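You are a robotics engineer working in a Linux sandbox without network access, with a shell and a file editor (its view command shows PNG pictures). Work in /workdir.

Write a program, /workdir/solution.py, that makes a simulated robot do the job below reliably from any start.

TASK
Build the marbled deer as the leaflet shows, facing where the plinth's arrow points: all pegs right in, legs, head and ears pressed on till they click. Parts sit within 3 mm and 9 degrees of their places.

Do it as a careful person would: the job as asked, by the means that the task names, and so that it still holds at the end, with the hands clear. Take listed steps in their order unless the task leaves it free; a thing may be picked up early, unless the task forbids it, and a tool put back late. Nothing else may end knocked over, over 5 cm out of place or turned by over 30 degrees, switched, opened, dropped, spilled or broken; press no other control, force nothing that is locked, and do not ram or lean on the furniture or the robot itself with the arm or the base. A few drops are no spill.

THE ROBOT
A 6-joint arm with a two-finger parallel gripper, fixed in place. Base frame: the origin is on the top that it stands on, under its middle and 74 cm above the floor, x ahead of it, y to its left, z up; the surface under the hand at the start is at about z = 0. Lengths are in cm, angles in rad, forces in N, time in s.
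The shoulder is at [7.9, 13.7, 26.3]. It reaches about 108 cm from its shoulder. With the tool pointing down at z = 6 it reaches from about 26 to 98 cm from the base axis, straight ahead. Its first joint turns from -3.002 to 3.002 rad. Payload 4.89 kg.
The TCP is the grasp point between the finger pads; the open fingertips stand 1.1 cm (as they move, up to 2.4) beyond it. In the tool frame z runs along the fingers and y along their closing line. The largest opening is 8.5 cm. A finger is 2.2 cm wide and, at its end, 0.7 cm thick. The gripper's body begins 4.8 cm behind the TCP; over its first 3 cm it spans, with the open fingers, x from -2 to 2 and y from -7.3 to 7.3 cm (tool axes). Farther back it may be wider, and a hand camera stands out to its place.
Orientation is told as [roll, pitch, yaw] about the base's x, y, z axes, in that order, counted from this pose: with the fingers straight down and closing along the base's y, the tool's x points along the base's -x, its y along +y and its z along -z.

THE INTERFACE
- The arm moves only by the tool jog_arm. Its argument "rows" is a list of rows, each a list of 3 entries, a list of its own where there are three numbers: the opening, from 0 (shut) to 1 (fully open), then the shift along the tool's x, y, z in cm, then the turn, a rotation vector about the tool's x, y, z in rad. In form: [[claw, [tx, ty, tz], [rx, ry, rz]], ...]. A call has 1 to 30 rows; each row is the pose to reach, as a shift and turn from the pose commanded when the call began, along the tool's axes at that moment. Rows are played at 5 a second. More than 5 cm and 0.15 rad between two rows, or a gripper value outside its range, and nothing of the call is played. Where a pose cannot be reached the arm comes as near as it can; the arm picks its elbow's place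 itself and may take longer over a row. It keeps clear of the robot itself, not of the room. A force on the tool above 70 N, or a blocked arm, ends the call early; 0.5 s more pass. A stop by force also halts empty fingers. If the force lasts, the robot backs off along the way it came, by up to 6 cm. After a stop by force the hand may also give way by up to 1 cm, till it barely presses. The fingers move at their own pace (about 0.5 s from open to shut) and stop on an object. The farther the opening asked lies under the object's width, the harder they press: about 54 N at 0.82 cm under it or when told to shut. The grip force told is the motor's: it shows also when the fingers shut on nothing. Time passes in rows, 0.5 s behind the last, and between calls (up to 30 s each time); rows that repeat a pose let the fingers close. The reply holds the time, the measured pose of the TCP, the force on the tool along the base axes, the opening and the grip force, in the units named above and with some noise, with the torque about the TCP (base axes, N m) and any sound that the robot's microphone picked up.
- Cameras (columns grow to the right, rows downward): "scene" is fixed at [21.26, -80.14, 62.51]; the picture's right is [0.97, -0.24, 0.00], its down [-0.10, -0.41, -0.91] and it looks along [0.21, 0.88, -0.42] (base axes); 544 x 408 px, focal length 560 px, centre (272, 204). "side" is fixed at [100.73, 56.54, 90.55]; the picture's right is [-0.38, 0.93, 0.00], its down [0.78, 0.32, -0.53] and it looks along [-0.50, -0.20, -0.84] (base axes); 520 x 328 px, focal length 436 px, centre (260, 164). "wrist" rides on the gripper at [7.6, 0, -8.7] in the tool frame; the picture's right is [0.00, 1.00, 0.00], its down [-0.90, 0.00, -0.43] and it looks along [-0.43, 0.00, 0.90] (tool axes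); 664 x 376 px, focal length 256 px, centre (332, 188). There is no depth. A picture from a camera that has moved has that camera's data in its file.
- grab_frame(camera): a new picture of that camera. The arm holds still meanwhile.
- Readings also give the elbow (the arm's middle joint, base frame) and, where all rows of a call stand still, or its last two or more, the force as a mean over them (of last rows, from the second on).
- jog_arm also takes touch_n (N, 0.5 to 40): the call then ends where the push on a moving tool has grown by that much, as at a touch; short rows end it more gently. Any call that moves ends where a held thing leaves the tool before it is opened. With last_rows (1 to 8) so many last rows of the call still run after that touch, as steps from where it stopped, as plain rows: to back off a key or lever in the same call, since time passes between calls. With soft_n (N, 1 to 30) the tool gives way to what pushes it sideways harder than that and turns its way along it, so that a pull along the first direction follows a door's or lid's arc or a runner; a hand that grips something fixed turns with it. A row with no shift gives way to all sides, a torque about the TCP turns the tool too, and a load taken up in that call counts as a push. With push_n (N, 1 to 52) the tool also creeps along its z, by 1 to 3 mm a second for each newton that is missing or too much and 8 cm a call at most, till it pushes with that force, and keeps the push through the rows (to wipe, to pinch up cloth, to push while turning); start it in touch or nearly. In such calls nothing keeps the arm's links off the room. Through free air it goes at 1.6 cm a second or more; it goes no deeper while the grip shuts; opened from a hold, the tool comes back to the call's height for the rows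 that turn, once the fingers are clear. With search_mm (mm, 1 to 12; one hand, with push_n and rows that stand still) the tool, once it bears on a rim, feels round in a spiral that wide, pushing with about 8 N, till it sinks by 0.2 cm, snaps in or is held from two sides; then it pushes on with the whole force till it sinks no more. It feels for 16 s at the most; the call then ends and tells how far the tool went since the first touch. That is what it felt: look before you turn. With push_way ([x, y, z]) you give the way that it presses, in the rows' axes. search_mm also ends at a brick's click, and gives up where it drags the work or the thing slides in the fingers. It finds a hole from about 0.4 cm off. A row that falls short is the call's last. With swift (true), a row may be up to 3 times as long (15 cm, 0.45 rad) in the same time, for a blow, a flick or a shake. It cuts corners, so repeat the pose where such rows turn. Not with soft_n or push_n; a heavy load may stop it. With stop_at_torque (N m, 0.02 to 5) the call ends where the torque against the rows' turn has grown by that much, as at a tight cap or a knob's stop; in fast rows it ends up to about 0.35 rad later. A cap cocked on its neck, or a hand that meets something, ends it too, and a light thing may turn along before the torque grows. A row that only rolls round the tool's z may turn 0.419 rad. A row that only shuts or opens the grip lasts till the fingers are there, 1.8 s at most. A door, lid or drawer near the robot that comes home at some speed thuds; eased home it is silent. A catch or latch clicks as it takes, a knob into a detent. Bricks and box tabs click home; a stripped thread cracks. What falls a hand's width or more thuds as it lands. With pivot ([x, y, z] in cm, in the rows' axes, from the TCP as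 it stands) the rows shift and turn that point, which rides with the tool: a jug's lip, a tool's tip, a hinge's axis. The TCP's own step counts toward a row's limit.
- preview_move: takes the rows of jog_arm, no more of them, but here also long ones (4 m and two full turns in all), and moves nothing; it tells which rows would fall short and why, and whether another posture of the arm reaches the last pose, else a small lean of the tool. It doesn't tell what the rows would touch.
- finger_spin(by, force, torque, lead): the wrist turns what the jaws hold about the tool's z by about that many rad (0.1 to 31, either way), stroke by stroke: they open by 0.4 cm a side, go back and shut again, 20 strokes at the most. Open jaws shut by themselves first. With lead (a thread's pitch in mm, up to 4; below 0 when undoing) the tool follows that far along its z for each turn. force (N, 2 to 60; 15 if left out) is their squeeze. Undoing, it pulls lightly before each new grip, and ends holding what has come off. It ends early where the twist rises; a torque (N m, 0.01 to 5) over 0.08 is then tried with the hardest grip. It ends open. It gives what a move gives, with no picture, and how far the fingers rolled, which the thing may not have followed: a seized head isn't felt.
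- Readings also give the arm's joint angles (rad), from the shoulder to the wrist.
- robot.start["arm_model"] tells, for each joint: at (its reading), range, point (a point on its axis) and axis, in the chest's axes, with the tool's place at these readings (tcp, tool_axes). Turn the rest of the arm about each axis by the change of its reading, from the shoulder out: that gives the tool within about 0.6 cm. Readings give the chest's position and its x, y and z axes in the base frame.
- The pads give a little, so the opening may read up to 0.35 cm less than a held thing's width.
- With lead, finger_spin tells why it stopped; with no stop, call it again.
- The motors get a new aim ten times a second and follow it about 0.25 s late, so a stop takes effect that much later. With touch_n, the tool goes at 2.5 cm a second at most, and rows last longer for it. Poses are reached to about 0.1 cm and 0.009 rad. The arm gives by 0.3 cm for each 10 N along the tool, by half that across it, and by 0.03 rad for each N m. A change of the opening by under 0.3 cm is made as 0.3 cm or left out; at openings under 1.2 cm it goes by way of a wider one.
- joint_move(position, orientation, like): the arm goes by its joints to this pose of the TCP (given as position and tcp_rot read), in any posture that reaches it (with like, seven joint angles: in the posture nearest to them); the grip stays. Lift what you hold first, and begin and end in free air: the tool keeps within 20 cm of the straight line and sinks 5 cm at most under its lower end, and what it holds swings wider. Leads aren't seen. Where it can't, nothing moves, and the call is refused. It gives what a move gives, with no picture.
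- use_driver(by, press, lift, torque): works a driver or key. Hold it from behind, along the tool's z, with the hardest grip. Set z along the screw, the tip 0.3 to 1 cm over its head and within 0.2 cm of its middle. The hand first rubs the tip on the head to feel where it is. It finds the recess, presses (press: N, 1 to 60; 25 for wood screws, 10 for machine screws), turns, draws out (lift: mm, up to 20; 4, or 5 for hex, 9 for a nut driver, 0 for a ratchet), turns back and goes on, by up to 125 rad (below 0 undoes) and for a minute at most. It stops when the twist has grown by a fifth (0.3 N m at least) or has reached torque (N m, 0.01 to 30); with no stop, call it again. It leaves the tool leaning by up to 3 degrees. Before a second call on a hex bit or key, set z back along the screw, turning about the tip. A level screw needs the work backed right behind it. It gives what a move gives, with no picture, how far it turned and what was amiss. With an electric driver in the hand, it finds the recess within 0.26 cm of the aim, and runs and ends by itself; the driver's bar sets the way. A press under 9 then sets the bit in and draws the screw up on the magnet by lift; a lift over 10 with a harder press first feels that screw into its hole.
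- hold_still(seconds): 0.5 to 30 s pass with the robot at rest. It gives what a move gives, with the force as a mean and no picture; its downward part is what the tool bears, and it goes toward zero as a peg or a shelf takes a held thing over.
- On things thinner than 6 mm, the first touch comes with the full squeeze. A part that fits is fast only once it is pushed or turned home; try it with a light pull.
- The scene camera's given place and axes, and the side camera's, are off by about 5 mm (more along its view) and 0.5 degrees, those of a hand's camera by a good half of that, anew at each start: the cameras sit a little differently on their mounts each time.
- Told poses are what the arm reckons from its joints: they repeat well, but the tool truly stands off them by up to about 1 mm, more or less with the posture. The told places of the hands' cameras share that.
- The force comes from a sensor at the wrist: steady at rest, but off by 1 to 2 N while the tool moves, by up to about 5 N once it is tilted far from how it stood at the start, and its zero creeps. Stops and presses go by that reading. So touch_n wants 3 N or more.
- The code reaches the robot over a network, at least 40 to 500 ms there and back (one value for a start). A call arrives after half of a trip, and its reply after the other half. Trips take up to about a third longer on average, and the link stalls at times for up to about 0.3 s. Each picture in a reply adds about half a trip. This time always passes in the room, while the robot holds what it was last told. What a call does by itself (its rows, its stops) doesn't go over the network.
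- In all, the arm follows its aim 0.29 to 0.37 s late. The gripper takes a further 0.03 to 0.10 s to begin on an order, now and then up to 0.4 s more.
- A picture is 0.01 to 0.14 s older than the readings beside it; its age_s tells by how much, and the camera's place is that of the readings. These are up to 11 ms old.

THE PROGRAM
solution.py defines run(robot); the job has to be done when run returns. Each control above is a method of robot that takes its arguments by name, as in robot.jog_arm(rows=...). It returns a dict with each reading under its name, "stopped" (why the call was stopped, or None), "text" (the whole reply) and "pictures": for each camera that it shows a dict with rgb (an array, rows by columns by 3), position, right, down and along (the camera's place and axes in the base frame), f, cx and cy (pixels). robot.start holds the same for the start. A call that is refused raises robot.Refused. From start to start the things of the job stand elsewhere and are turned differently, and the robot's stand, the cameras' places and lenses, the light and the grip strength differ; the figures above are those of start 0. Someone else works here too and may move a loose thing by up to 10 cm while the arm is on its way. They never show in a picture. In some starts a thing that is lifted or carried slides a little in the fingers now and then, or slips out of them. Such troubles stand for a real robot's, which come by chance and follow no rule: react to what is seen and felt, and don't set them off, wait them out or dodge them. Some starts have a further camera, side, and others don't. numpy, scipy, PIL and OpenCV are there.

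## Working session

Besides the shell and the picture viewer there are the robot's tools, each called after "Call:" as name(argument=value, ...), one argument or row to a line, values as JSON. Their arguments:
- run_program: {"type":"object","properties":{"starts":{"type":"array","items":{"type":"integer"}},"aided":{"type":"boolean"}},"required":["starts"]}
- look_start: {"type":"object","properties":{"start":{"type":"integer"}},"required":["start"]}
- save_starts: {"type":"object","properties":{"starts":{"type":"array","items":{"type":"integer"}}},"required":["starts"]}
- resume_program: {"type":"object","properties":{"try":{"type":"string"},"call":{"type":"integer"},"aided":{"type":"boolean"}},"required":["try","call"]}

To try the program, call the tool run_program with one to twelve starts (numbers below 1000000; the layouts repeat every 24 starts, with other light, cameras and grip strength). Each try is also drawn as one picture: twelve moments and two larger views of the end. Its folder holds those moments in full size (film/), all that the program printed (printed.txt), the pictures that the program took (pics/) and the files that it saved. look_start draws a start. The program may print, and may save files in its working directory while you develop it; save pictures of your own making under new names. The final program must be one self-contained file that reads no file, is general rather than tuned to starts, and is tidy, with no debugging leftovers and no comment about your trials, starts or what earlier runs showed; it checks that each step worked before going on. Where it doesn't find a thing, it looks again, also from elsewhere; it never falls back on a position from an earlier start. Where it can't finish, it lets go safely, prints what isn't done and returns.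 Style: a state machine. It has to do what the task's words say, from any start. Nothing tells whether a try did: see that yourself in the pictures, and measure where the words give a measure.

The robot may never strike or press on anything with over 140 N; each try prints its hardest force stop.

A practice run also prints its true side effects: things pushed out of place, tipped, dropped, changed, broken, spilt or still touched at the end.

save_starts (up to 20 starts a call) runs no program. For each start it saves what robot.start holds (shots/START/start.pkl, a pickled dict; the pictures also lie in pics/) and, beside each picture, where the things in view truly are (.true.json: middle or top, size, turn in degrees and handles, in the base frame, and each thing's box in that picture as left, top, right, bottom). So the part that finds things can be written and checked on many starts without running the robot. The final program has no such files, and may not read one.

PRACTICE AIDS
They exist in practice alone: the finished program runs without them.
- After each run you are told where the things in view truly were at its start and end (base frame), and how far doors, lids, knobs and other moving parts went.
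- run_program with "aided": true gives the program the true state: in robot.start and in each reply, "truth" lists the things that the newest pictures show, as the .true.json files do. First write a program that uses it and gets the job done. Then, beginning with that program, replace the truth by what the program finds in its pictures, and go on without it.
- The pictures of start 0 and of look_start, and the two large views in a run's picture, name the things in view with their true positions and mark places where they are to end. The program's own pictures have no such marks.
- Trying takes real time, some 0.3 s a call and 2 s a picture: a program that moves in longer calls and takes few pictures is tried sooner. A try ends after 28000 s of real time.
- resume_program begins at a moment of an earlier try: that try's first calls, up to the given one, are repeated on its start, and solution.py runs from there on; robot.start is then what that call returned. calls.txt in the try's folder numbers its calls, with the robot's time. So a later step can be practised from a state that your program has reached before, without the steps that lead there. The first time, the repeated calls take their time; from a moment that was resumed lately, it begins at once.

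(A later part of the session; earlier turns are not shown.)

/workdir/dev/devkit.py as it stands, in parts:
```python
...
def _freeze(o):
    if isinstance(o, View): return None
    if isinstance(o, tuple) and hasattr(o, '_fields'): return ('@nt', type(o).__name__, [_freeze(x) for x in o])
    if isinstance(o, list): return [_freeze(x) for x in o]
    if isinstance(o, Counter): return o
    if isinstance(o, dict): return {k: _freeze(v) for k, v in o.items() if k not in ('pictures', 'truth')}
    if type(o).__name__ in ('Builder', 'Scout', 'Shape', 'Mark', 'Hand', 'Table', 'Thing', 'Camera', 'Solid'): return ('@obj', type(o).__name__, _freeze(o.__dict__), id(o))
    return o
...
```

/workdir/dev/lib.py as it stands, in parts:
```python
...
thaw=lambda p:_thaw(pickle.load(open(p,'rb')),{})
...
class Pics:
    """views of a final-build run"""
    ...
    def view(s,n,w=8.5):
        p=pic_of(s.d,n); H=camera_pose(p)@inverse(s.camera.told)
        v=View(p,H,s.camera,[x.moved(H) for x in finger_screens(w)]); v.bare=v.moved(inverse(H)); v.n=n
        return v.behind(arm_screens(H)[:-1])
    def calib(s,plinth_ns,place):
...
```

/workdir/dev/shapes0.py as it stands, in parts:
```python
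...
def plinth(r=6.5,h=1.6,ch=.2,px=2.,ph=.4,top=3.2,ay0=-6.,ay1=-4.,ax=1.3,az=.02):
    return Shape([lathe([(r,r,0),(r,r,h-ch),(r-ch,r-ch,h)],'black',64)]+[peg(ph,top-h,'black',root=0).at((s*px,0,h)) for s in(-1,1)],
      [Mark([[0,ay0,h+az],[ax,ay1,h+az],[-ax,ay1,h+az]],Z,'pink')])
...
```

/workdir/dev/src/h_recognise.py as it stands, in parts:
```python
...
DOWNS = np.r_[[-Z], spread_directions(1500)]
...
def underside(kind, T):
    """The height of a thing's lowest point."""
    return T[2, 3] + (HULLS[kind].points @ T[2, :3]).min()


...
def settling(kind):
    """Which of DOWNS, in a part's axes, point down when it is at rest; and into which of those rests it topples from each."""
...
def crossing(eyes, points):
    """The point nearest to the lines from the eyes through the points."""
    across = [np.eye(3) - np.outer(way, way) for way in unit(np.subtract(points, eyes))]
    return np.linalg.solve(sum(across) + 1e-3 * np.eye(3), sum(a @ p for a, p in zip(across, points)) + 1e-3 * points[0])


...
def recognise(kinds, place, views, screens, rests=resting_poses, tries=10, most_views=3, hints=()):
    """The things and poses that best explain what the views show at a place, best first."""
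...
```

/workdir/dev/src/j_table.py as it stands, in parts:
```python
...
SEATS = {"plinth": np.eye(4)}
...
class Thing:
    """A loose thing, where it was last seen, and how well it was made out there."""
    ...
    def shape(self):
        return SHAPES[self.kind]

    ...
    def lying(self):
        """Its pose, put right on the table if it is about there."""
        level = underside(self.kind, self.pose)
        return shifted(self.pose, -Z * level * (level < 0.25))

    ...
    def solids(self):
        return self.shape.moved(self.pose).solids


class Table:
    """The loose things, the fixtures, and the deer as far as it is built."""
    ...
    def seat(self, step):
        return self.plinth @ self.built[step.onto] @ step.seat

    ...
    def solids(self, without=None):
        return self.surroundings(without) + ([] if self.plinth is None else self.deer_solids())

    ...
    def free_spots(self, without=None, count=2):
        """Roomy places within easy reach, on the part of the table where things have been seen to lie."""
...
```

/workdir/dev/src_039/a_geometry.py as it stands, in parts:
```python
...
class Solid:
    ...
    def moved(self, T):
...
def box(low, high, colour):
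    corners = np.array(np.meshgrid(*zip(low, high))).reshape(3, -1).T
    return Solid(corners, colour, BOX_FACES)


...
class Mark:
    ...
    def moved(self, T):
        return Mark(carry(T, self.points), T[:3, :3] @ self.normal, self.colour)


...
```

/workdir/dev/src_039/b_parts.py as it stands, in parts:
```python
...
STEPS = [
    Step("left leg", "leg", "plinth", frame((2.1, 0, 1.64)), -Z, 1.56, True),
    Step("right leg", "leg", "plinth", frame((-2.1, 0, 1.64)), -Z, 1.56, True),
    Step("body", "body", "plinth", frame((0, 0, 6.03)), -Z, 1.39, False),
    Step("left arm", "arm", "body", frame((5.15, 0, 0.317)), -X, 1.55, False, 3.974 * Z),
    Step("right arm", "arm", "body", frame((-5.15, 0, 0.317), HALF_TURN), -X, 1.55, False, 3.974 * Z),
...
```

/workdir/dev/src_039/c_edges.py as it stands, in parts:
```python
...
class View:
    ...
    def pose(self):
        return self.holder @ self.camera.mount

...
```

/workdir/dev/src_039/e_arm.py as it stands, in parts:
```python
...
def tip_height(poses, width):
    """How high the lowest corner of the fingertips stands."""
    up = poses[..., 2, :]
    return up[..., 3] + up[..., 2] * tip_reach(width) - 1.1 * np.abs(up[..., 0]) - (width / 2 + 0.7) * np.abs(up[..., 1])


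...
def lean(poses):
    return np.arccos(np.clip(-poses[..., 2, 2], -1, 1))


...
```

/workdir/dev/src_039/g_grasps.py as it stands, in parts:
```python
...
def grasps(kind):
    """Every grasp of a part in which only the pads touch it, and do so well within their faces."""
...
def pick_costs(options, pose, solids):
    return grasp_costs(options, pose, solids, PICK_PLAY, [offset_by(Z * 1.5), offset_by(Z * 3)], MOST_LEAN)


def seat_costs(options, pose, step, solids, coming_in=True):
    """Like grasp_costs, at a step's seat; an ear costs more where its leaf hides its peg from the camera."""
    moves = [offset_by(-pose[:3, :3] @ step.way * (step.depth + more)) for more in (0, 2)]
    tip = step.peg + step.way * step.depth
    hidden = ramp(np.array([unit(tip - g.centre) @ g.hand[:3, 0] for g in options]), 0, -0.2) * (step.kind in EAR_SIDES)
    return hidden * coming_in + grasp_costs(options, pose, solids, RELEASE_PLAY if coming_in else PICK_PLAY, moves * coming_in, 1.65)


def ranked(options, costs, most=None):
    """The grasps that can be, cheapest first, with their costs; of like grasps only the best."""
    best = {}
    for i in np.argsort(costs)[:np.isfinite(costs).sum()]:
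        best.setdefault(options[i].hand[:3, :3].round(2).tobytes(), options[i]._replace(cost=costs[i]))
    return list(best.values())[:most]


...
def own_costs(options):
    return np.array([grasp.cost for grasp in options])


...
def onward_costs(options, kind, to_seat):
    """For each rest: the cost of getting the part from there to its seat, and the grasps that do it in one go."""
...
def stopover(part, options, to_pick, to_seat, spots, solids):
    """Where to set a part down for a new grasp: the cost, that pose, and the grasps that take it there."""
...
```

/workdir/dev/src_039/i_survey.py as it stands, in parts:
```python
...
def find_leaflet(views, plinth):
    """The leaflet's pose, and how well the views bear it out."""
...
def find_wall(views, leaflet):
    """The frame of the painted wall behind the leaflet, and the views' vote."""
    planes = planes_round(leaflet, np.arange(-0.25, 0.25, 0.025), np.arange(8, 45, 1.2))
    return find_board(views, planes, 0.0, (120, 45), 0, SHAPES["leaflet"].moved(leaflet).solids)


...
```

```bash
cd /workdir; cat dev/src/g_grasps.py
```

```text
# ---------------------------------------------------------------- grasps

# hand: the hand's pose in the part's axes; width: the part's width between the pads; centre: the point between them;
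# flush: whether the pads lie on flat faces
Grasp = namedtuple("Grasp", "hand width centre flush cost")
PICK_PLAY, RELEASE_PLAY, SHOVE_WIDTH = 1.2, 0.8, 0.8
MOST_LEAN = 1.05
SPARE = 4.0


def pinches(kind):
    """The ways to pinch a part: a point in the pinched solid (None for the whole part), the closing line, and a cost."""
    def fan(point, axis, angles, cost):
        return [(point, turn(axis * np.radians(a)) @ (Y if axis is X else X), cost) for a in angles]

    if kind == "leg":
        return [((0, 0, 2.7), Y, 0), ((0, 0, 2.4), X, 0.5), (None, Z, SPARE)] + fan((0, 0, 2.7), Z, (30, 60, 120, 150), 2)
    if kind == "body":
        return [((0, 0, 8.3), X, 0), ((0, 0, 8.3), Y, 1.5), ((0, 0, 3.2), Y, 2.5)] + fan((0, 0, 3.2), X, (-25, 25), SPARE)
    if kind == "head":
        return [((0, 0, 3.4), Y, 0), (None, Z, SPARE)] + fan((0, 0, 3.2), X, (20, 45, 60, 75, 105, 120, 135, 160), SPARE)
    if kind == "arm":
        return ([((0, 0, 3.6), Y, 0), ((0, 0, 2.8), Y, 1), (None, Z, SPARE)] + fan((0, 0, 2.8), Z, (70, 110), 2)
                + fan((0, 0, 2.1), Z, (0, 20, 40, 140, 160), SPARE) + fan((-2.0, 0, 3.97), X, (0, 90), SPARE))
    if kind in ("muzzle", "tail"):
        middle, on_peg = ((0, 0, 1.2), (0, 2.0, 1.17)) if kind == "muzzle" else ((0, 0, 0.9), (0, -2.1, 0.97))
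        return [(middle, X, 0), (middle, Z, 1), (None, Y, SPARE)] + fan(middle, Y, (25, 50, 130, 155), SPARE) + fan(on_peg, Y, (0, 90), SPARE)
    if kind == "collar":
        return ([((0, 0, 0.43), X, 0), (None, Y, SPARE)] + fan((0, 0, 0.43), Z, (25, 50, 130, 155), 0.5)
                + [((x, 1.2, 0.43), Z, SPARE) for x in (-1.3, 1.3)])
    if kind == "antler":
        stem, tines = (0, 0, 1.9), (((1.75, 0, 4.03), 1.2), ((-0.15, 0, 5.41), -0.52))
        return ([((0.55, 0, 4.5), Y, 0), ((1.0, 0, 5.15), turn(Y * 0.43) @ X, 2)] + fan(stem, Z, (0, 90), 1) + fan(stem, Z, (25, 155), 2)
                + fan(None, Y, (0, 105), SPARE) + fan((0, 0, -0.6), Z, (0, 90), SPARE) + fan(stem, Z, (55, 125), SPARE)
                + [(tine, turn(Y * slope) @ turn(Z * roll) @ X, SPARE) for tine, slope in tines for roll in (-0.8, 0, 0.8)])
    side = EAR_SIDES[kind]
    middle, leaf = carry(leaf_frame(side), (0, 0, 0.1)), leaf_frame(side)[:3, :3]
    return ([(middle, Y, 0), (None, unit([side * 0.57, 0, 1]), SPARE)] + fan((0, 0, -0.6), Z, (0, 90), SPARE)
            + [(middle, leaf @ turn(Z * roll) @ X, 0.3 + abs(roll)) for roll in (0, -0.12, 0.12, -0.23, 0.23)]
            + [(middle, leaf @ turn(Z * roll) @ X, SPARE) for roll in (-1.34, 1.34)])


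@lru_cache(None)
def grasps(kind):
    """Every grasp of a part in which only the pads touch it, and do so well within their faces."""
    shape, found = HULLS[kind], []
    for centre, line, cost in pinches(kind):
        points = shape.points if centre is None else min(shape.solids, key=lambda solid: solid.gap(np.array(centre))).points
        ends = [points[side * points @ line > (side * points @ line).max() - 0.003] for side in (-1, 1)]
        contacts = np.array([end.mean(0) if centre is None else np.clip(centre, end.min(0), end.max(0)) for end in ends])
        width, centre = np.ptp(points @ line), contacts.mean(0)
        flush = all(len(end) == 4 and np.median(np.ptp(end, axis=0)) > 0.6 for end in ends)
        cost += 20 * max(0.99 - unit(contacts[1] - contacts[0]) @ line, 0)
        first = Z if abs(line[2]) < 0.5 else Y
        first = unit(first - line * (first @ line))
        hands, costs = [], []
        for angle, sign in itertools.product(np.radians(np.arange(0, 360, 10)), (1, -1)):
            z = turn(line * angle) @ first
            x = np.cross(sign * line, z)
            for depth, aside in itertools.product((0.2, 0.32, 0.44, 0.56, 0.8, 1.2), (0, -0.4, 0.4, -0.65, 0.65, -0.85, 0.85)):
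                tip = centre + z * depth + x * aside
                margins = np.array([((tip - contacts) @ z).min(), 1.1 - np.abs((tip - contacts) @ x).max()])
                if margins.min() > 0.12:
                    hands.append(frame(tip - z * tip_reach(width), np.c_[x, sign * line, z]))
                    costs.append(cost + [6, 3] @ ramp(margins, 0.4, 0.0) ** 2 + 0.8 * (1.2 - depth) ** 2 + 1.8 * aside ** 2)
        if hands:
            pad, rest = (ball_gaps(placed_balls(np.array(hands), balls), balls[:, 3], shape.solids, -np.inf, 0.2)
                         for balls in finger_balls(round(width + 0.1, 1)))
            found += [Grasp(hands[i], width, centre, flush, costs[i]) for i in np.flatnonzero((pad > -0.06) & (rest > 0.1))]
    return found


def groove_grasps(part, block):
    """The grasps from end to end of a part that lies in the block's groove, into which the fingers only just fit."""
    to_part = inverse(part.pose) @ block.pose
    points = carry(inverse(to_part), HULLS[part.kind].points)
    width, centre = np.ptp(points[:, 0]), points[[points[:, 0].argmin(), points[:, 0].argmax()]].mean(0)
    if width > FULL_WIDTH - 0.5 or (np.abs(centre) > (14, 1.1, 2)).any():
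        return []
    hands = [frame((centre[0], 0.065, 0.52 + tip_reach(width)), turn(Z * yaw) @ HAND_DOWN) for yaw in (np.pi / 2, -np.pi / 2)]
    return [Grasp(to_part @ hand, width, carry(to_part, centre), False, SPARE) for hand in hands]


def least_clearance(poses, moves, balls, solids, needed):
    """The least clearance of each pose over the moves; a pose is dropped once it has less than needed."""
    gap = np.full(len(poses), np.inf)
    for move in moves:
        some = np.flatnonzero(gap >= needed)
        if len(some):
            gap[some] = np.minimum(gap[some], clearance(move(poses[some]), balls, solids, -0.5))
    return gap


def backed_off(distance):
    return lambda poses: poses @ frame(-Z * distance)


def offset_by(shift):
    return lambda poses: frame(shift) @ poses


def grasp_costs(options, part_pose, solids, play, moves, most_lean):
    """What it costs to hold a part at that pose with each grasp, having opened by play; inf where it can't be."""
    hands = part_pose @ np.array([g.hand for g in options])
    widths = np.round([g.width for g in options], 1)
    gap = np.full(len(options), -1.0)
    for width in set(widths):
        some = np.flatnonzero((widths == width) & (lean(hands) < most_lean) & (tip_height(hands, width) > -0.02))
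        opened = min(width + play, FULL_WIDTH)
        shut = least_clearance(hands[some], [backed_off(0)] + moves, hand_balls(width), solids, 0.08)
        gap[some] = shut
        some = some[shut >= 0.08]
        gap[some] = np.minimum(gap[some], least_clearance(hands[some], map(backed_off, (0, 1.2, 2.5, 4)), hand_balls(opened), solids, 0.08))
    q = np.nan_to_num(joints(hands))
    strain = 2 * ramp(q[:, 2], 0.6, 0.2) + ramp(np.abs(q[:, 4] - np.pi / 2), 0.9, 1.25) + ramp(np.abs(q[:, 5]), 2.8, 3.0)
    return np.where(gap >= 0.08, 1.2 * lean(hands) ** 2 + 1.5 * ramp(gap, 0.5, 0.0) ** 2 + strain, np.inf)


def pick_costs(options, pose, solids):
    return grasp_costs(options, pose, solids, PICK_PLAY, [offset_by(Z * 1.5), offset_by(Z * 3)], MOST_LEAN)


def seat_costs(options, pose, step, solids, coming_in=True):
    """Like grasp_costs, at a step's seat; an ear costs more where its leaf hides its peg from the camera."""
    moves = [offset_by(-pose[:3, :3] @ step.way * (step.depth + more)) for more in (0, 2)]
    tip = step.peg + step.way * step.depth
    hidden = ramp(np.array([unit(tip - g.centre) @ g.hand[:3, 0] for g in options]), 0, -0.2) * (step.kind in EAR_SIDES)
    return hidden * coming_in + grasp_costs(options, pose, solids, RELEASE_PLAY if coming_in else PICK_PLAY, moves * coming_in, 1.65)


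def ranked(options, costs, most=None):
    """The grasps that can be, cheapest first, with their costs; of like grasps only the best."""
    best = {}
    for i in np.argsort(costs)[:np.isfinite(costs).sum()]:
        best.setdefault(options[i].hand[:3, :3].round(2).tobytes(), options[i]._replace(cost=costs[i]))
    return list(best.values())[:most]


def likeness_of(one, other):
    """2 for much the same grasp, 1 for another one along the same line, else 0."""
    axes = (one.hand[:3, :3] * other.hand[:3, :3]).sum(0)
    return (abs(axes[1]) > 0.95) * (1 + (axes[2] > 0.97))


def own_costs(options):
    return np.array([grasp.cost for grasp in options])


def overhang(options, kind, downs):
    """For each grasp and each way down in the part's axes: the hand's lean, and how far it reaches below the part."""
    hands, widths = np.array([g.hand for g in options]), np.array([g.width for g in options])
    lowest = np.zeros((len(options), len(downs)))
    for width in set(widths):
        shut, opened = hand_balls(width), hand_balls(min(width + PICK_PLAY, FULL_WIDTH))
        balls = np.r_[shut[shut[:, 3] < 0.1], opened[opened[:, 3] > 0.4] + [0, 0, 0, 0.1]]
        lowest[widths == width] = [(carry(hand, balls[:, :3]) @ downs.T + balls[:, 3:]).max(0) for hand in hands[widths == width]]
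    return np.arccos(np.clip(hands[:, :3, 2] @ downs.T, -1, 1)), lowest - (HULLS[kind].points @ downs.T).max(0)


def releases(options, kind):
    """For each grasp and each rest: what it costs to let the part go so that it comes to that rest, and the way down in which to."""
    rests, ends = settling(kind)
    leans, below = overhang(options, kind, DOWNS)
    safety = np.where(ends[:, None] != ends, BETWEEN, np.pi).min(1)
    costs = 1.2 * leans ** 2 + 2.5 * BETWEEN[np.arange(len(ends)), np.take(rests, ends)] + 6 * ramp(safety, 0.4, 0.1) + 4 * np.maximum(below, 0)
    costs[(leans > MOST_LEAN - 0.01) | (below > 0.8)] = np.inf
    costs = np.stack([np.where(ends == rest, costs, np.inf) for rest in range(len(rests))], 1)
    return costs.min(2), costs.argmin(2)


def onward_costs(options, kind, to_seat):
    """For each rest: the cost of getting the part from there to its seat, and the grasps that do it in one go."""
    leans, below = overhang(options, kind, DOWNS[settling(kind)[0]])
    picks = np.where((leans < MOST_LEAN) & (below < 0.02), own_costs(options)[:, None] + 1.2 * leans ** 2, np.inf).T
    costs, hops = (picks + to_seat).min(1), np.full((len(picks), len(picks)), np.inf)
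    for rest, pick in enumerate(picks):
        firsts = ranked(options, pick, 150)
        if firsts:
            hops[rest] = 3 + (own_costs(firsts)[:, None] + releases(firsts, kind)[0]).min(0)
    for _ in range(3):
        costs = np.minimum(costs, (hops + costs).min(1))
    return costs, [ranked(options, np.where(np.isfinite(pick), pick + to_seat, np.inf), 25) for pick in picks]


def stopover(part, options, to_pick, to_seat, spots, solids):
    """Where to set a part down for a new grasp: the cost, that pose, and the grasps that take it there."""
    kind, best = part.kind, (np.inf, None, [])
    firsts = ranked(options, own_costs(options) + to_pick, 200)
    if not firsts:
        return best
    onward, seconds = onward_costs(options, kind, to_seat)
    costs, downs = releases(firsts, kind)
    totals = own_costs(firsts)[:, None] + costs + onward
    for rest in np.argsort(totals.min(0))[:3]:
        for first in np.argsort(totals[:, rest])[:12:4]:
            if totals[first, rest] >= best[0]:
                continue
            down, now = DOWNS[downs[first, rest]], -part.pose[2, :3]
            down = now if down @ now > 0.95 and underside(kind, part.pose) < 0.25 else down
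            release = on_table(kind, levelled(down), max(overhang([firsts[first]], kind, down[None])[1].max(), 0))
            rested = on_table(kind, levelled(release[:3, :3] @ DOWNS[settling(kind)[0][rest]]) @ release[:3, :3])
            for spot, yaw in itertools.product(spots, np.radians(np.arange(0, 360, 45))):
                place = frame(spot, Z * yaw)
                there = own_costs(firsts) + pick_costs(firsts, place @ release, solids)
                total = totals[first, rest] + there[first] - firsts[first].cost
                if total < best[0]:
                    total += min(pick_costs(seconds[rest], place @ rested, solids).min(), 4) if seconds[rest] else 0
                    best = min(best, (total, place @ release, ranked(firsts, there)), key=lambda plan: plan[0])
    return best


def pokes(place, way):
    """Poses of the shut hand in which the edge of its fingertips that leads along a level way is at a place, best first."""
    hands, across = [], np.cross(Z, way)
    for yaw, tilt, roll in itertools.product((0, -0.4, 0.4, -0.8, 0.8), (0.6, 0.9, 0.35, 1.2), np.arange(4) * np.pi / 2):
        R = turn(Z * yaw) @ turn(-across * tilt) @ np.c_[way, -across, -Z] @ turn(Z * roll)
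        hands.append(frame(place - R @ (np.sign((way @ R).round(3)) * (1.1, 0.7, tip_reach(0))), R))
    return np.array(hands)


def roominess(place, width, solids):
    """The share of a choice of ways in which the hand, opened to that width, can come at a place."""
    turns = [turn(Z * yaw) @ turn(0.5 * tilt) @ HAND_DOWN for yaw in np.arange(8) * np.pi / 4 for tilt in (0 * X, X, -X, Y, -Y)]
    hands = np.array([frame(place - R[:, 2] * tip_reach(width), R) for R in turns])
    return np.mean(clearance(hands, hand_balls(width), solids, -5) > 0.2)


def escapes(part, solids, later, home):
    """The straight ways, each with a length, by which a part can slide to more room among the later solids, best first."""
    points = carry(part.pose, np.concatenate([solid.points[::1 + len(solid.points) // 60] for solid in part.shape.solids]))
    level, bulk = max(underside(part.kind, part.pose), 0), part.solids[0].middle
    near = [solid for solid in solids + STAND if solid.gap(bulk) < 30 and solid.points[:, 2].max() > level + 0.5]

    def room(where):
        return min([solid.gap(where).min() for solid in near], default=np.inf)

    plans, least = [], min(room(points), 0.1) - 0.12
    for way in turn(np.radians(np.arange(0, 360, 10))[:, None] * Z) @ X:
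        free = list(itertools.takewhile(lambda length: room(points + way * length) > least, range(1, 14)))
        for length in free[2::2]:
            end = bulk + way * length
            worth = 0.5 * min(room(points + way * length), 3) + 5 * roominess(end * [1, 1, 0] + Z, min(1.6 * part.shape.radius, 8), later)
            plans.append((0.08 * length + 0.02 * np.linalg.norm(end - home) - worth, way, length))
    return [plan[1:] for plan in sorted(plans, key=lambda plan: plan[0])]


def best_stroke(hands, costs, gaps, shift, width, solids):
    """Of hand poses that start with these gaps, the cheapest that can go on by the shift: its poses on the way, if there is one."""
    moves = [offset_by(shift * share) for share in np.linspace(1, 0, int(2 * np.linalg.norm(shift)) + 1)]
    some = np.flatnonzero(gaps >= 0.1)
    gaps = np.minimum(gaps[some], least_clearance(hands[some], moves, hand_balls(width), solids, 0.1))
    if (gaps >= 0.1).any():
        pose = hands[some[np.argmin(np.where(gaps >= 0.1, costs[some] + 2 * ramp(gaps, 0.6, 0.1), np.inf))]]
        yield [pose] + straight(pose, shifted(pose, shift), 0.4)


def shoves(part, solids, ways):
    """Strokes of the fingers that push a part along these ways from behind it."""
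    points, level, bulk = carry(part.pose, part.shape.points), max(underside(part.kind, part.pose), 0), part.solids[0].middle
    rolls = (-0.9, -0.6, -0.4, -0.2, 0, 0.2, 0.4, 0.6, 0.9)
    for way, length in ways:
        across, hands, costs = np.cross(Z, way), [], []
        behind = bulk + way * (((points - bulk) @ way).min() - 2.1)
        for x, pitch, roll in itertools.product((way, -way, across, -across), np.linspace(-0.9, 0.9, 7), rolls):
            R = turn(way * roll) @ turn(across * pitch) @ np.c_[x, np.cross(x, Z), -Z]
            T = frame(behind - R[:, 2] * tip_reach(SHOVE_WIDTH), R)
            for aside in np.linspace(-1, 1, 5) if lean(T) < 0.95 else ():
                hands.append(shifted(T, across * aside + Z * (level + 0.15 - tip_height(T, SHOVE_WIDTH))))
                costs.append(abs(pitch) + 2 * abs(roll) + abs(aside) + 0.5 * abs(x @ across))
        gaps = least_clearance(np.array(hands), map(backed_off, (0, 2, 4)), hand_balls(SHOVE_WIDTH), solids + part.solids, 0.1)
        yield from best_stroke(np.array(hands), np.array(costs), gaps, way * (length + 1.0), SHOVE_WIDTH, solids)


def drags(part, solids, ways):
    """Strokes of the shut fingers that draw a part along these ways, with their lowest edge on top of it."""
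    bulk, hands = part.solids[0], []
    top = bulk.middle + Z * (20 - first_hit([bulk], bulk.middle + 20 * Z, -Z[None])[0])
    for yaw, tilt, axis in itertools.product(np.radians(np.arange(0, 360, 10)), np.linspace(0, 1.2, 7), (X, -X, Y, -Y)):
        R = turn(Z * yaw) @ turn(axis * tilt) @ HAND_DOWN
        hands.append(frame(top - R @ (np.sign(-R[2].round(3)) * (0.9, 0.7, tip_reach(0))), R))
    hands = np.array(hands)
    gaps = least_clearance(hands, [offset_by(Z * 0.5), backed_off(2), backed_off(4)], hand_balls(0), solids, 0.1)
    for way, length in ways:
        yield from best_stroke(hands, lean(hands), gaps, way * length, 0, solids)


def sweeps(part, block, solids, later, home):
    """Like shoves, for a part that reaches down into the block's groove: the fingers, leaning as they must, sweep it out of one end."""
    points, plans = carry(inverse(block.pose) @ part.pose, part.shape.points), []
    others, balls, leans = [solid for solid in solids + STAND if solid.colour != "wood"], hand_balls(SHOVE_WIDTH), np.linspace(-0.75, 0.75, 7)

    def in_groove(x, pitch, yaw):
        T = frame(axes=turn(Y * pitch) @ turn(Z * yaw) @ HAND_DOWN)
        return block.pose @ shifted(T, (x - T[0, 2] * tip_reach(SHOVE_WIDTH), 0.065, 0.55 - tip_height(T, SHOVE_WIDTH)))

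    for side, yaw, back, first in itertools.product((-1, 1), (np.pi / 2, -np.pi / 2), (1.7, 3.2), leans):
        start = (side * points[:, 0]).min() - back
        pose = in_groove(side * start, first, yaw)
        if clearance([backed_off(out)(pose) for out in range(5)], balls, solids + part.solids).min() > 0.08:
            end = (part.place + block.pose[:3, 0] * side * (13.5 - start - back)) * [1, 1, 0] + Z
            room = min(solid.gap(end) for solid in others) - part.shape.radius
            cost = 0.03 * (13.5 - start) + 0.05 * np.linalg.norm(end - home) - min(room, 2) - 3 * roominess(end, 4, later)
            for last in leans:
                stations = np.linspace((side * start, first), (side * 13.5, last), int((13.5 - start) / 0.4) + 2)
                plans.append((cost + abs(first) + 1.5 * abs(last - first), [in_groove(x, pitch, yaw) for x, pitch in stations]))
    return (path for _, path in sorted(plans, key=lambda plan: plan[0]) if clearance(path[::-3], balls, solids).min() > 0.08)
```

```bash
cd /workdir; cat > /tmp/m2.py <<'E'
import sys,cv2,numpy as np,glob,os
d=sys.argv[1]; ns=sys.argv[2].split(','); cols=int(sys.argv[3])
ims=[]
for n in ns:
    im=cv2.imread(glob.glob(f'{d}/pics/{int(n):03d}_*.png')[0])[60:340,172:492]; im=im[::-1,::-1].copy(); cv2.putText(im,n,(5,20),0,.6,(0,255,255),2); ims.append(im)
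h,w=ims[0].shape[:2]; r=(len(ims)+cols-1)//cols; o=np.zeros((r*h,cols*w,3),np.uint8)
for k,i in enumerate(ims): o[k//cols*h:k//cols*h+h,k%cols*w:k%cols*w+w]=i
cv2.imwrite('/tmp/m.png',o)
E
python3 /tmp/m2.py runs/039_start219 633,636,639,645,649,652,656,661,664,668,672,681,686,696,699,703,711,714,722,725,729,737,740,748 6
```

```text
(no output)
```

View /tmp/m.png

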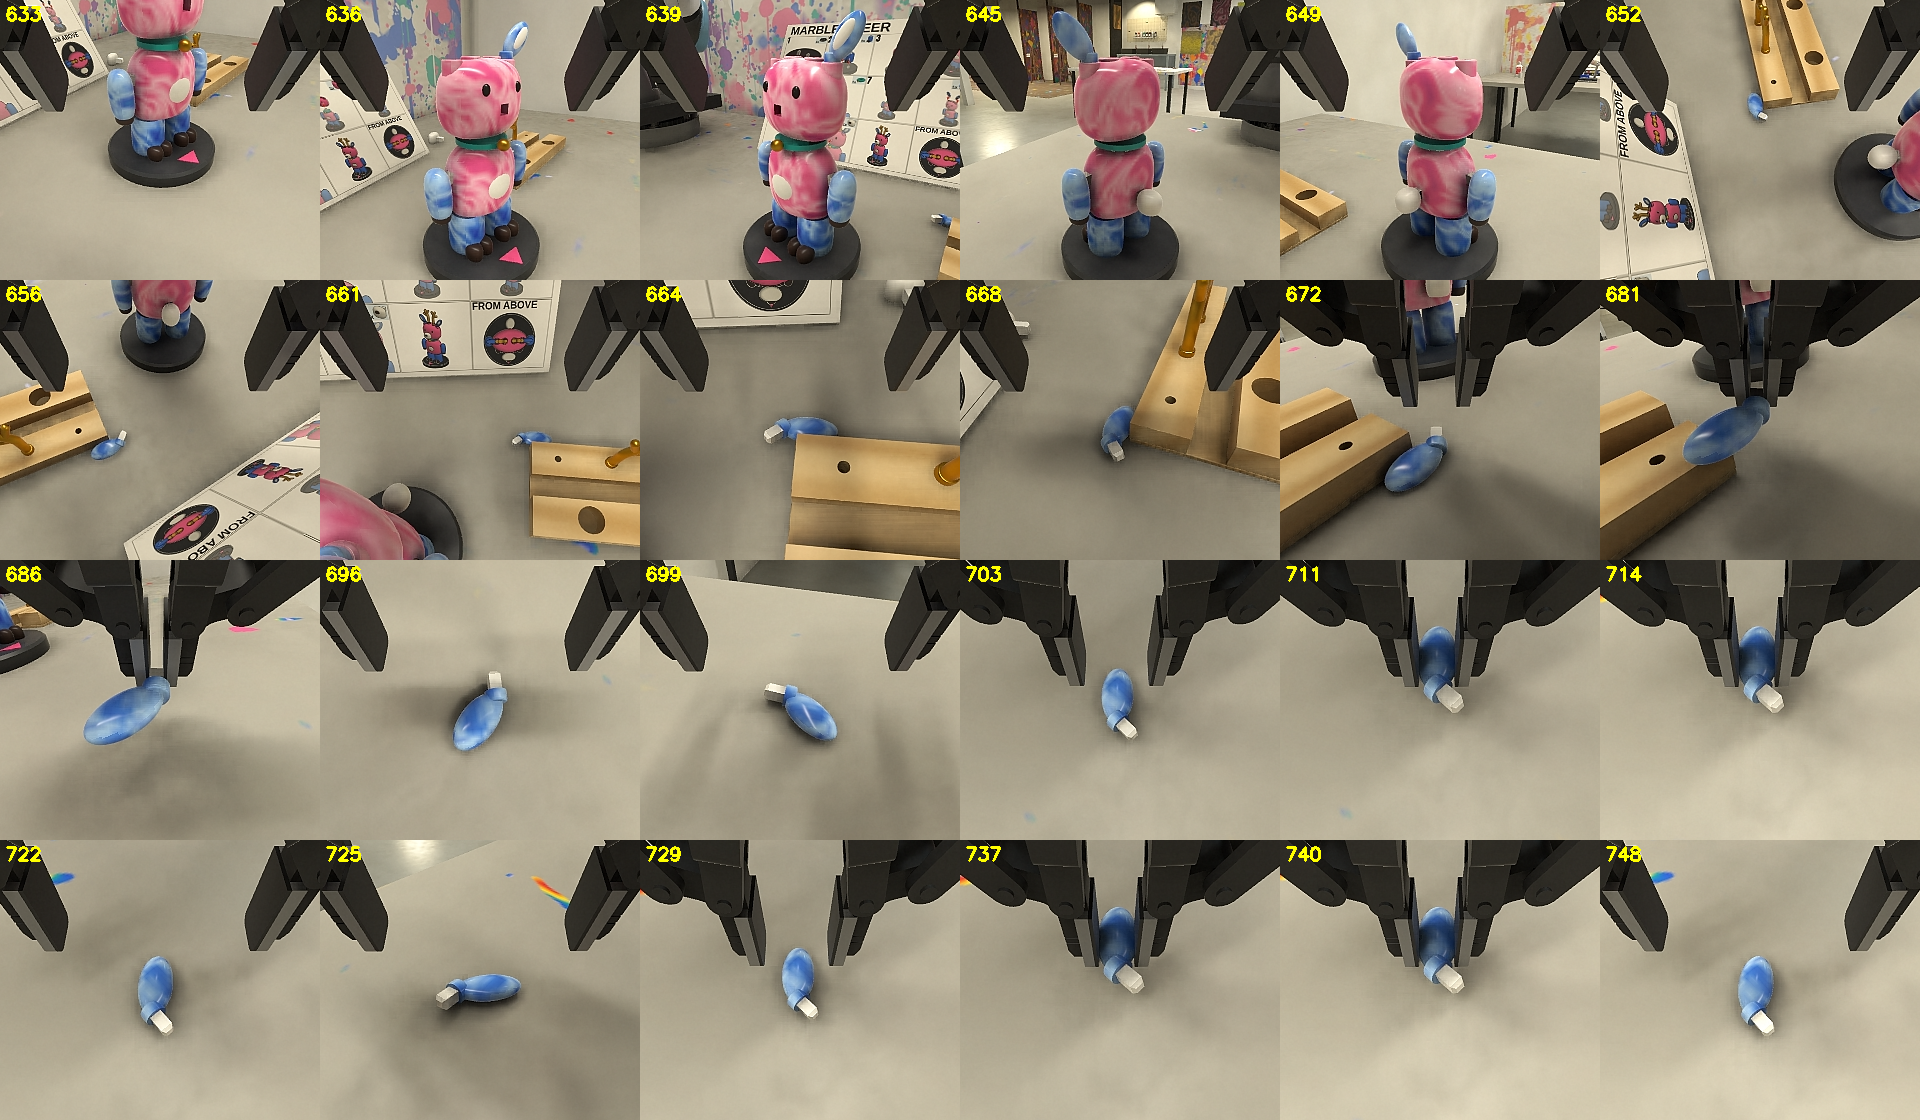

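```bash
cd /workdir; ls runs/039_start219/pics | grep png | head -32 | tr '\n' ' '; cat > /tmp/a.py <<'E'
exec(open('/workdir/dev/lib.py').read())
P=Pics('039_start219')
def aimed(vs): return crossing([v.pose[:3,3] for v in vs],[v.pose[:3,3]+v.pose[:3,2]*10 for v in vs])
print(P.ns[:24])
for k in range(9,16): print(P.ns[k:k+4],aimed([P.view(n) for n in P.ns[k:k+4]]))
E
OMP_NUM_THREADS=1 python3 /tmp/a.py; cat dev/src/i_survey.py | grep -n "^def "
```

```text
000_scene.png 000_side.png 000_wrist.png 004_wrist.png 006_wrist.png 010_wrist.png 014_wrist.png 018_wrist.png 019_scene.png 020_side.png 027_wrist.png 031_wrist.png 035_wrist.png 036_scene.png 037_side.png 044_wrist.png 047_wrist.png 051_wrist.png 056_wrist.png 061_wrist.png 065_wrist.png 069_wrist.png 074_wrist.png 079_wrist.png 083_wrist.png 087_wrist.png 092_wrist.png 097_wrist.png 1002_wrist.png 100_wrist.png 1012_wrist.png 1015_wrist.png [0, 4, 6, 10, 14, 18, 27, 31, 35, 44, 47, 51, 56, 61, 65, 69, 74, 79, 83, 87, 92, 97, 100, 104]
[44, 47, 51, 56] [22.537 53.481 43.025]
[47, 51, 56, 61] [14.33  55.303 25.699]
[51, 56, 61, 65] [17.786 54.807  1.335]
[56, 61, 65, 69] [18.183 49.489  8.02 ]
[61, 65, 69, 74] [12.213 61.816 20.823]
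[65, 69, 74, 79] [12.159 72.044 22.143]
[69, 74, 79, 83] [20.112 63.288  9.889]
3:def find_dark_disc(views):
18:def along_arrow(plinth, views):
29:def open_pixels(view, screens):
37:def find_board(views, origins, slope, size, reach, screens=()):
69:def planes_round(T, yaws, offsets):
73:def find_leaflet(views, plinth):
82:def find_wall(views, leaflet):
93:def colour_map(view, colour):
101:def find_spots(views, colour, ground, screens):
```

```bash
cd /workdir; cat > /tmp/a.py <<'E'
exec(open('/workdir/dev/lib.py').read())
P=Pics('039_start219')
def aimed(vs): return crossing([v.pose[:3,3] for v in vs],[v.pose[:3,3]+v.pose[:3,2]*10 for v in vs])
P.calib((51,56,61,65),(17.786,54.807,0))
t=Table(); t.plinth=P.plinth
views=[P.view(n) for n in (10,14,18,27,31,35,44,47)]
leaf,vote=find_leaflet(views,t.plinth[:3,3]); wall,wv=find_wall(views,leaf.pose); print(vote,wv)
t.leaflet=Thing('leaflet',leaf.pose); t.walls=[box((-150, -0.5, 0), (150, 40, 150), "none").moved(wall)]
for s in STEPS[:9]: t.built[s.name]=SEATS[s.name]
V=[P.view(n) for n in (722,725)]
m=recognise(['right ear'],aimed(V),V,[])[0]; print(m.score,m.pose)
part=Thing(m.kind,m.pose); t.things=[part]; t.known_top=[part.place,t.plinth[:3,3],np.array([60,20,0.]),np.array([60,50,0.])]
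pickle.dump(_freeze(t),open('/tmp/t219.pkl','wb'))
E
OMP_NUM_THREADS=1 python3 /tmp/a.py
cat > /tmp/b.py <<'E'
exec(open('/workdir/dev/lib.py').read())
t=thaw('/tmp/t219.pkl'); part=t.things[0]; step=STEPS[9]; solids=t.solids(part)
print('down',-part.pose[2,:3],'under',underside(part.kind,part.pose)); print('rests',DOWNS[settling(part.kind)[0]])
options=grasps(part.kind)
to_pick,to_seat=pick_costs(options,part.lying,solids),seat_costs(options,t.seat(step),step,solids)
print(len(options),np.isfinite(to_pick).sum(),np.isfinite(to_seat).sum(),np.isfinite(to_pick+to_seat).sum(),(own_costs(options)+to_pick+to_seat).min())
on,sec=onward_costs(options,part.kind,to_seat); print(on,[ (len(s),s[0].cost if s else None) for s in sec])
for g in ranked(options,own_costs(options)+to_seat)[:30]:
    H=part.lying@g.hand; print(round(g.cost,1),round(g.width,2),g.hand[:3,1].round(2),g.hand[:3,2].round(2),'lean',round(float(lean(H)),2),'tip',round(float(tip_height(H,g.width)),2),'seat lean',round(float(lean(t.seat(step)@g.hand)),2))
c,pose,firsts=stopover(part,options,to_pick,to_seat,t.free_spots(part),solids); print(c,pose)
E
OMP_NUM_THREADS=1 python3 /tmp/b.py
```

```text
camera [-0.127  0.019 -0.022 -0.001 -0.004  0.002] plinth 0.9522130028561794 [17.739 54.705 -0.008]
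2.7989290016038066 0.1541421811942807
0.9139620620741756 [[ 0.984  0.142  0.108 40.245]
 [ 0.131 -0.158 -0.979 37.657]
 [-0.122  0.977 -0.174  0.558]
 [ 0.     0.     0.     1.   ]]
down [ 0.122 -0.977  0.174] under -0.1962753578080486
rests [[-0.114 -0.993 -0.026]
 [-0.01   0.999  0.042]
 [-0.795 -0.273 -0.542]]
22622 347 6551 0 inf
[4.826 3.819 2.229] [(6, np.float64(4.825711449827562)), (23, np.float64(3.818504126209469)), (23, np.float64(2.2286575740740355))]
0.3 1.22 [0. 1. 0.] [ 0.5   0.   -0.87] lean 1.66 tip -0.79 seat lean 0.52
0.4 1.22 [0. 1. 0.] [ 0.34  0.   -0.94] lean 1.69 tip -0.73 seat lean 0.35
0.6 1.22 [0. 1. 0.] [ 0.64  0.   -0.77] lean 1.63 tip -0.84 seat lean 0.7
0.9 1.22 [-0. -1. -0.] [ 0.17  0.   -0.98] lean 1.72 tip -0.67 seat lean 0.17
0.9 1.22 [-0. -1. -0.] [ 0.  0. -1.] lean 1.75 tip -0.61 seat lean 0.0
0.9 1.22 [-0. -1. -0.] [ 0.34  0.   -0.94] lean 1.69 tip -0.73 seat lean 0.35
0.9 2.11 [0.75 0.   0.67] [ 0.67 -0.   -0.75] lean 1.62 tip -0.78 seat lean 0.73
0.9 2.11 [-0.75 -0.   -0.67] [ 0.67 -0.   -0.75] lean 1.62 tip -0.78 seat lean 0.73
1.0 2.11 [-0.75 -0.   -0.67] [ 0.66  0.17 -0.74] lean 1.79 tip -0.55 seat lean 0.74
1.0 2.11 [0.75 0.   0.67] [ 0.66 -0.17 -0.74] lean 1.45 tip -0.98 seat lean 0.74
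1.0 1.22 [0. 1. 0.] [ 0.  0. -1.] lean 1.75 tip -0.61 seat lean 0.0
1.0 1.22 [0. 1. 0.] [ 0.77  0.   -0.64] lean 1.59 tip -0.89 seat lean 0.87
1.0 1.22 [0. 1. 0.] [ 0.17  0.   -0.98] lean 1.72 tip -0.67 seat lean 0.17
1.0 2.1 [-0.74 -0.12 -0.66] [ 0.64  0.17 -0.75] lean 1.79 tip -0.36 seat lean 0.72
1.0 2.1 [ 0.74 -0.12  0.66] [ 0.64 -0.17 -0.75] lean 1.45 tip -1.14 seat lean 0.72
1.1 2.1 [0.74 0.12 0.66] [ 0.67  0.   -0.75] lean 1.62 tip -0.59 seat lean 0.73
1.1 2.1 [-0.74  0.12 -0.66] [ 0.67  0.   -0.75] lean 1.62 tip -0.95 seat lean 0.73
1.1 2.1 [-0.74  0.12 -0.66] [ 0.67  0.17 -0.72] lean 1.78 tip -0.73 seat lean 0.76
1.1 2.1 [0.74 0.12 0.66] [ 0.67 -0.17 -0.72] lean 1.45 tip -0.79 seat lean 0.76
1.1 1.22 [-0. -1. -0.] [-0.17  0.   -0.98] lean 1.76 tip -0.55 seat lean 0.18
1.2 1.22 [0. 1. 0.] [-0.17  0.   -0.98] lean 1.76 tip -0.63 seat lean 0.18
1.2 2.11 [-0.75 -0.   -0.67] [ 0.63  0.34 -0.7 ] lean 1.96 tip -0.45 seat lean 0.79
1.2 2.11 [0.75 0.   0.67] [ 0.63 -0.34 -0.7 ] lean 1.28 tip -1.02 seat lean 0.79
1.2 2.1 [-0.74 -0.12 -0.66] [ 0.59  0.34 -0.73] lean 1.97 tip -0.26 seat lean 0.75
1.2 2.1 [ 0.74 -0.12  0.66] [ 0.59 -0.34 -0.73] lean 1.29 tip -1.18 seat lean 0.76
1.3 2.1 [-0.74 -0.12 -0.66] [ 0.67  0.   -0.75] lean 1.62 tip -0.59 seat lean 0.73
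1.3 2.1 [ 0.74 -0.12  0.66] [ 0.67  0.   -0.75] lean 1.62 tip -0.95 seat lean 0.73
1.3 1.22 [0. 1. 0.] [-0.34  0.   -0.94] lean 1.78 tip -0.58 seat lean 0.35
1.3 2.11 [-0.75 -0.   -0.67] [ 0.58  0.5  -0.65] lean 2.13 tip -0.24 seat lean 0.86
1.3 2.11 [0.75 0.   0.67] [ 0.58 -0.5  -0.65] lean 1.11 tip -1.08 seat lean 0.87
7.548372624560115 [[ 0.982  0.144  0.122 44.618]
 [ 0.144 -0.156 -0.977 37.244]
 [-0.122  0.977 -0.174  0.774]
 [ 0.     0.     0.     1.   ]]
```

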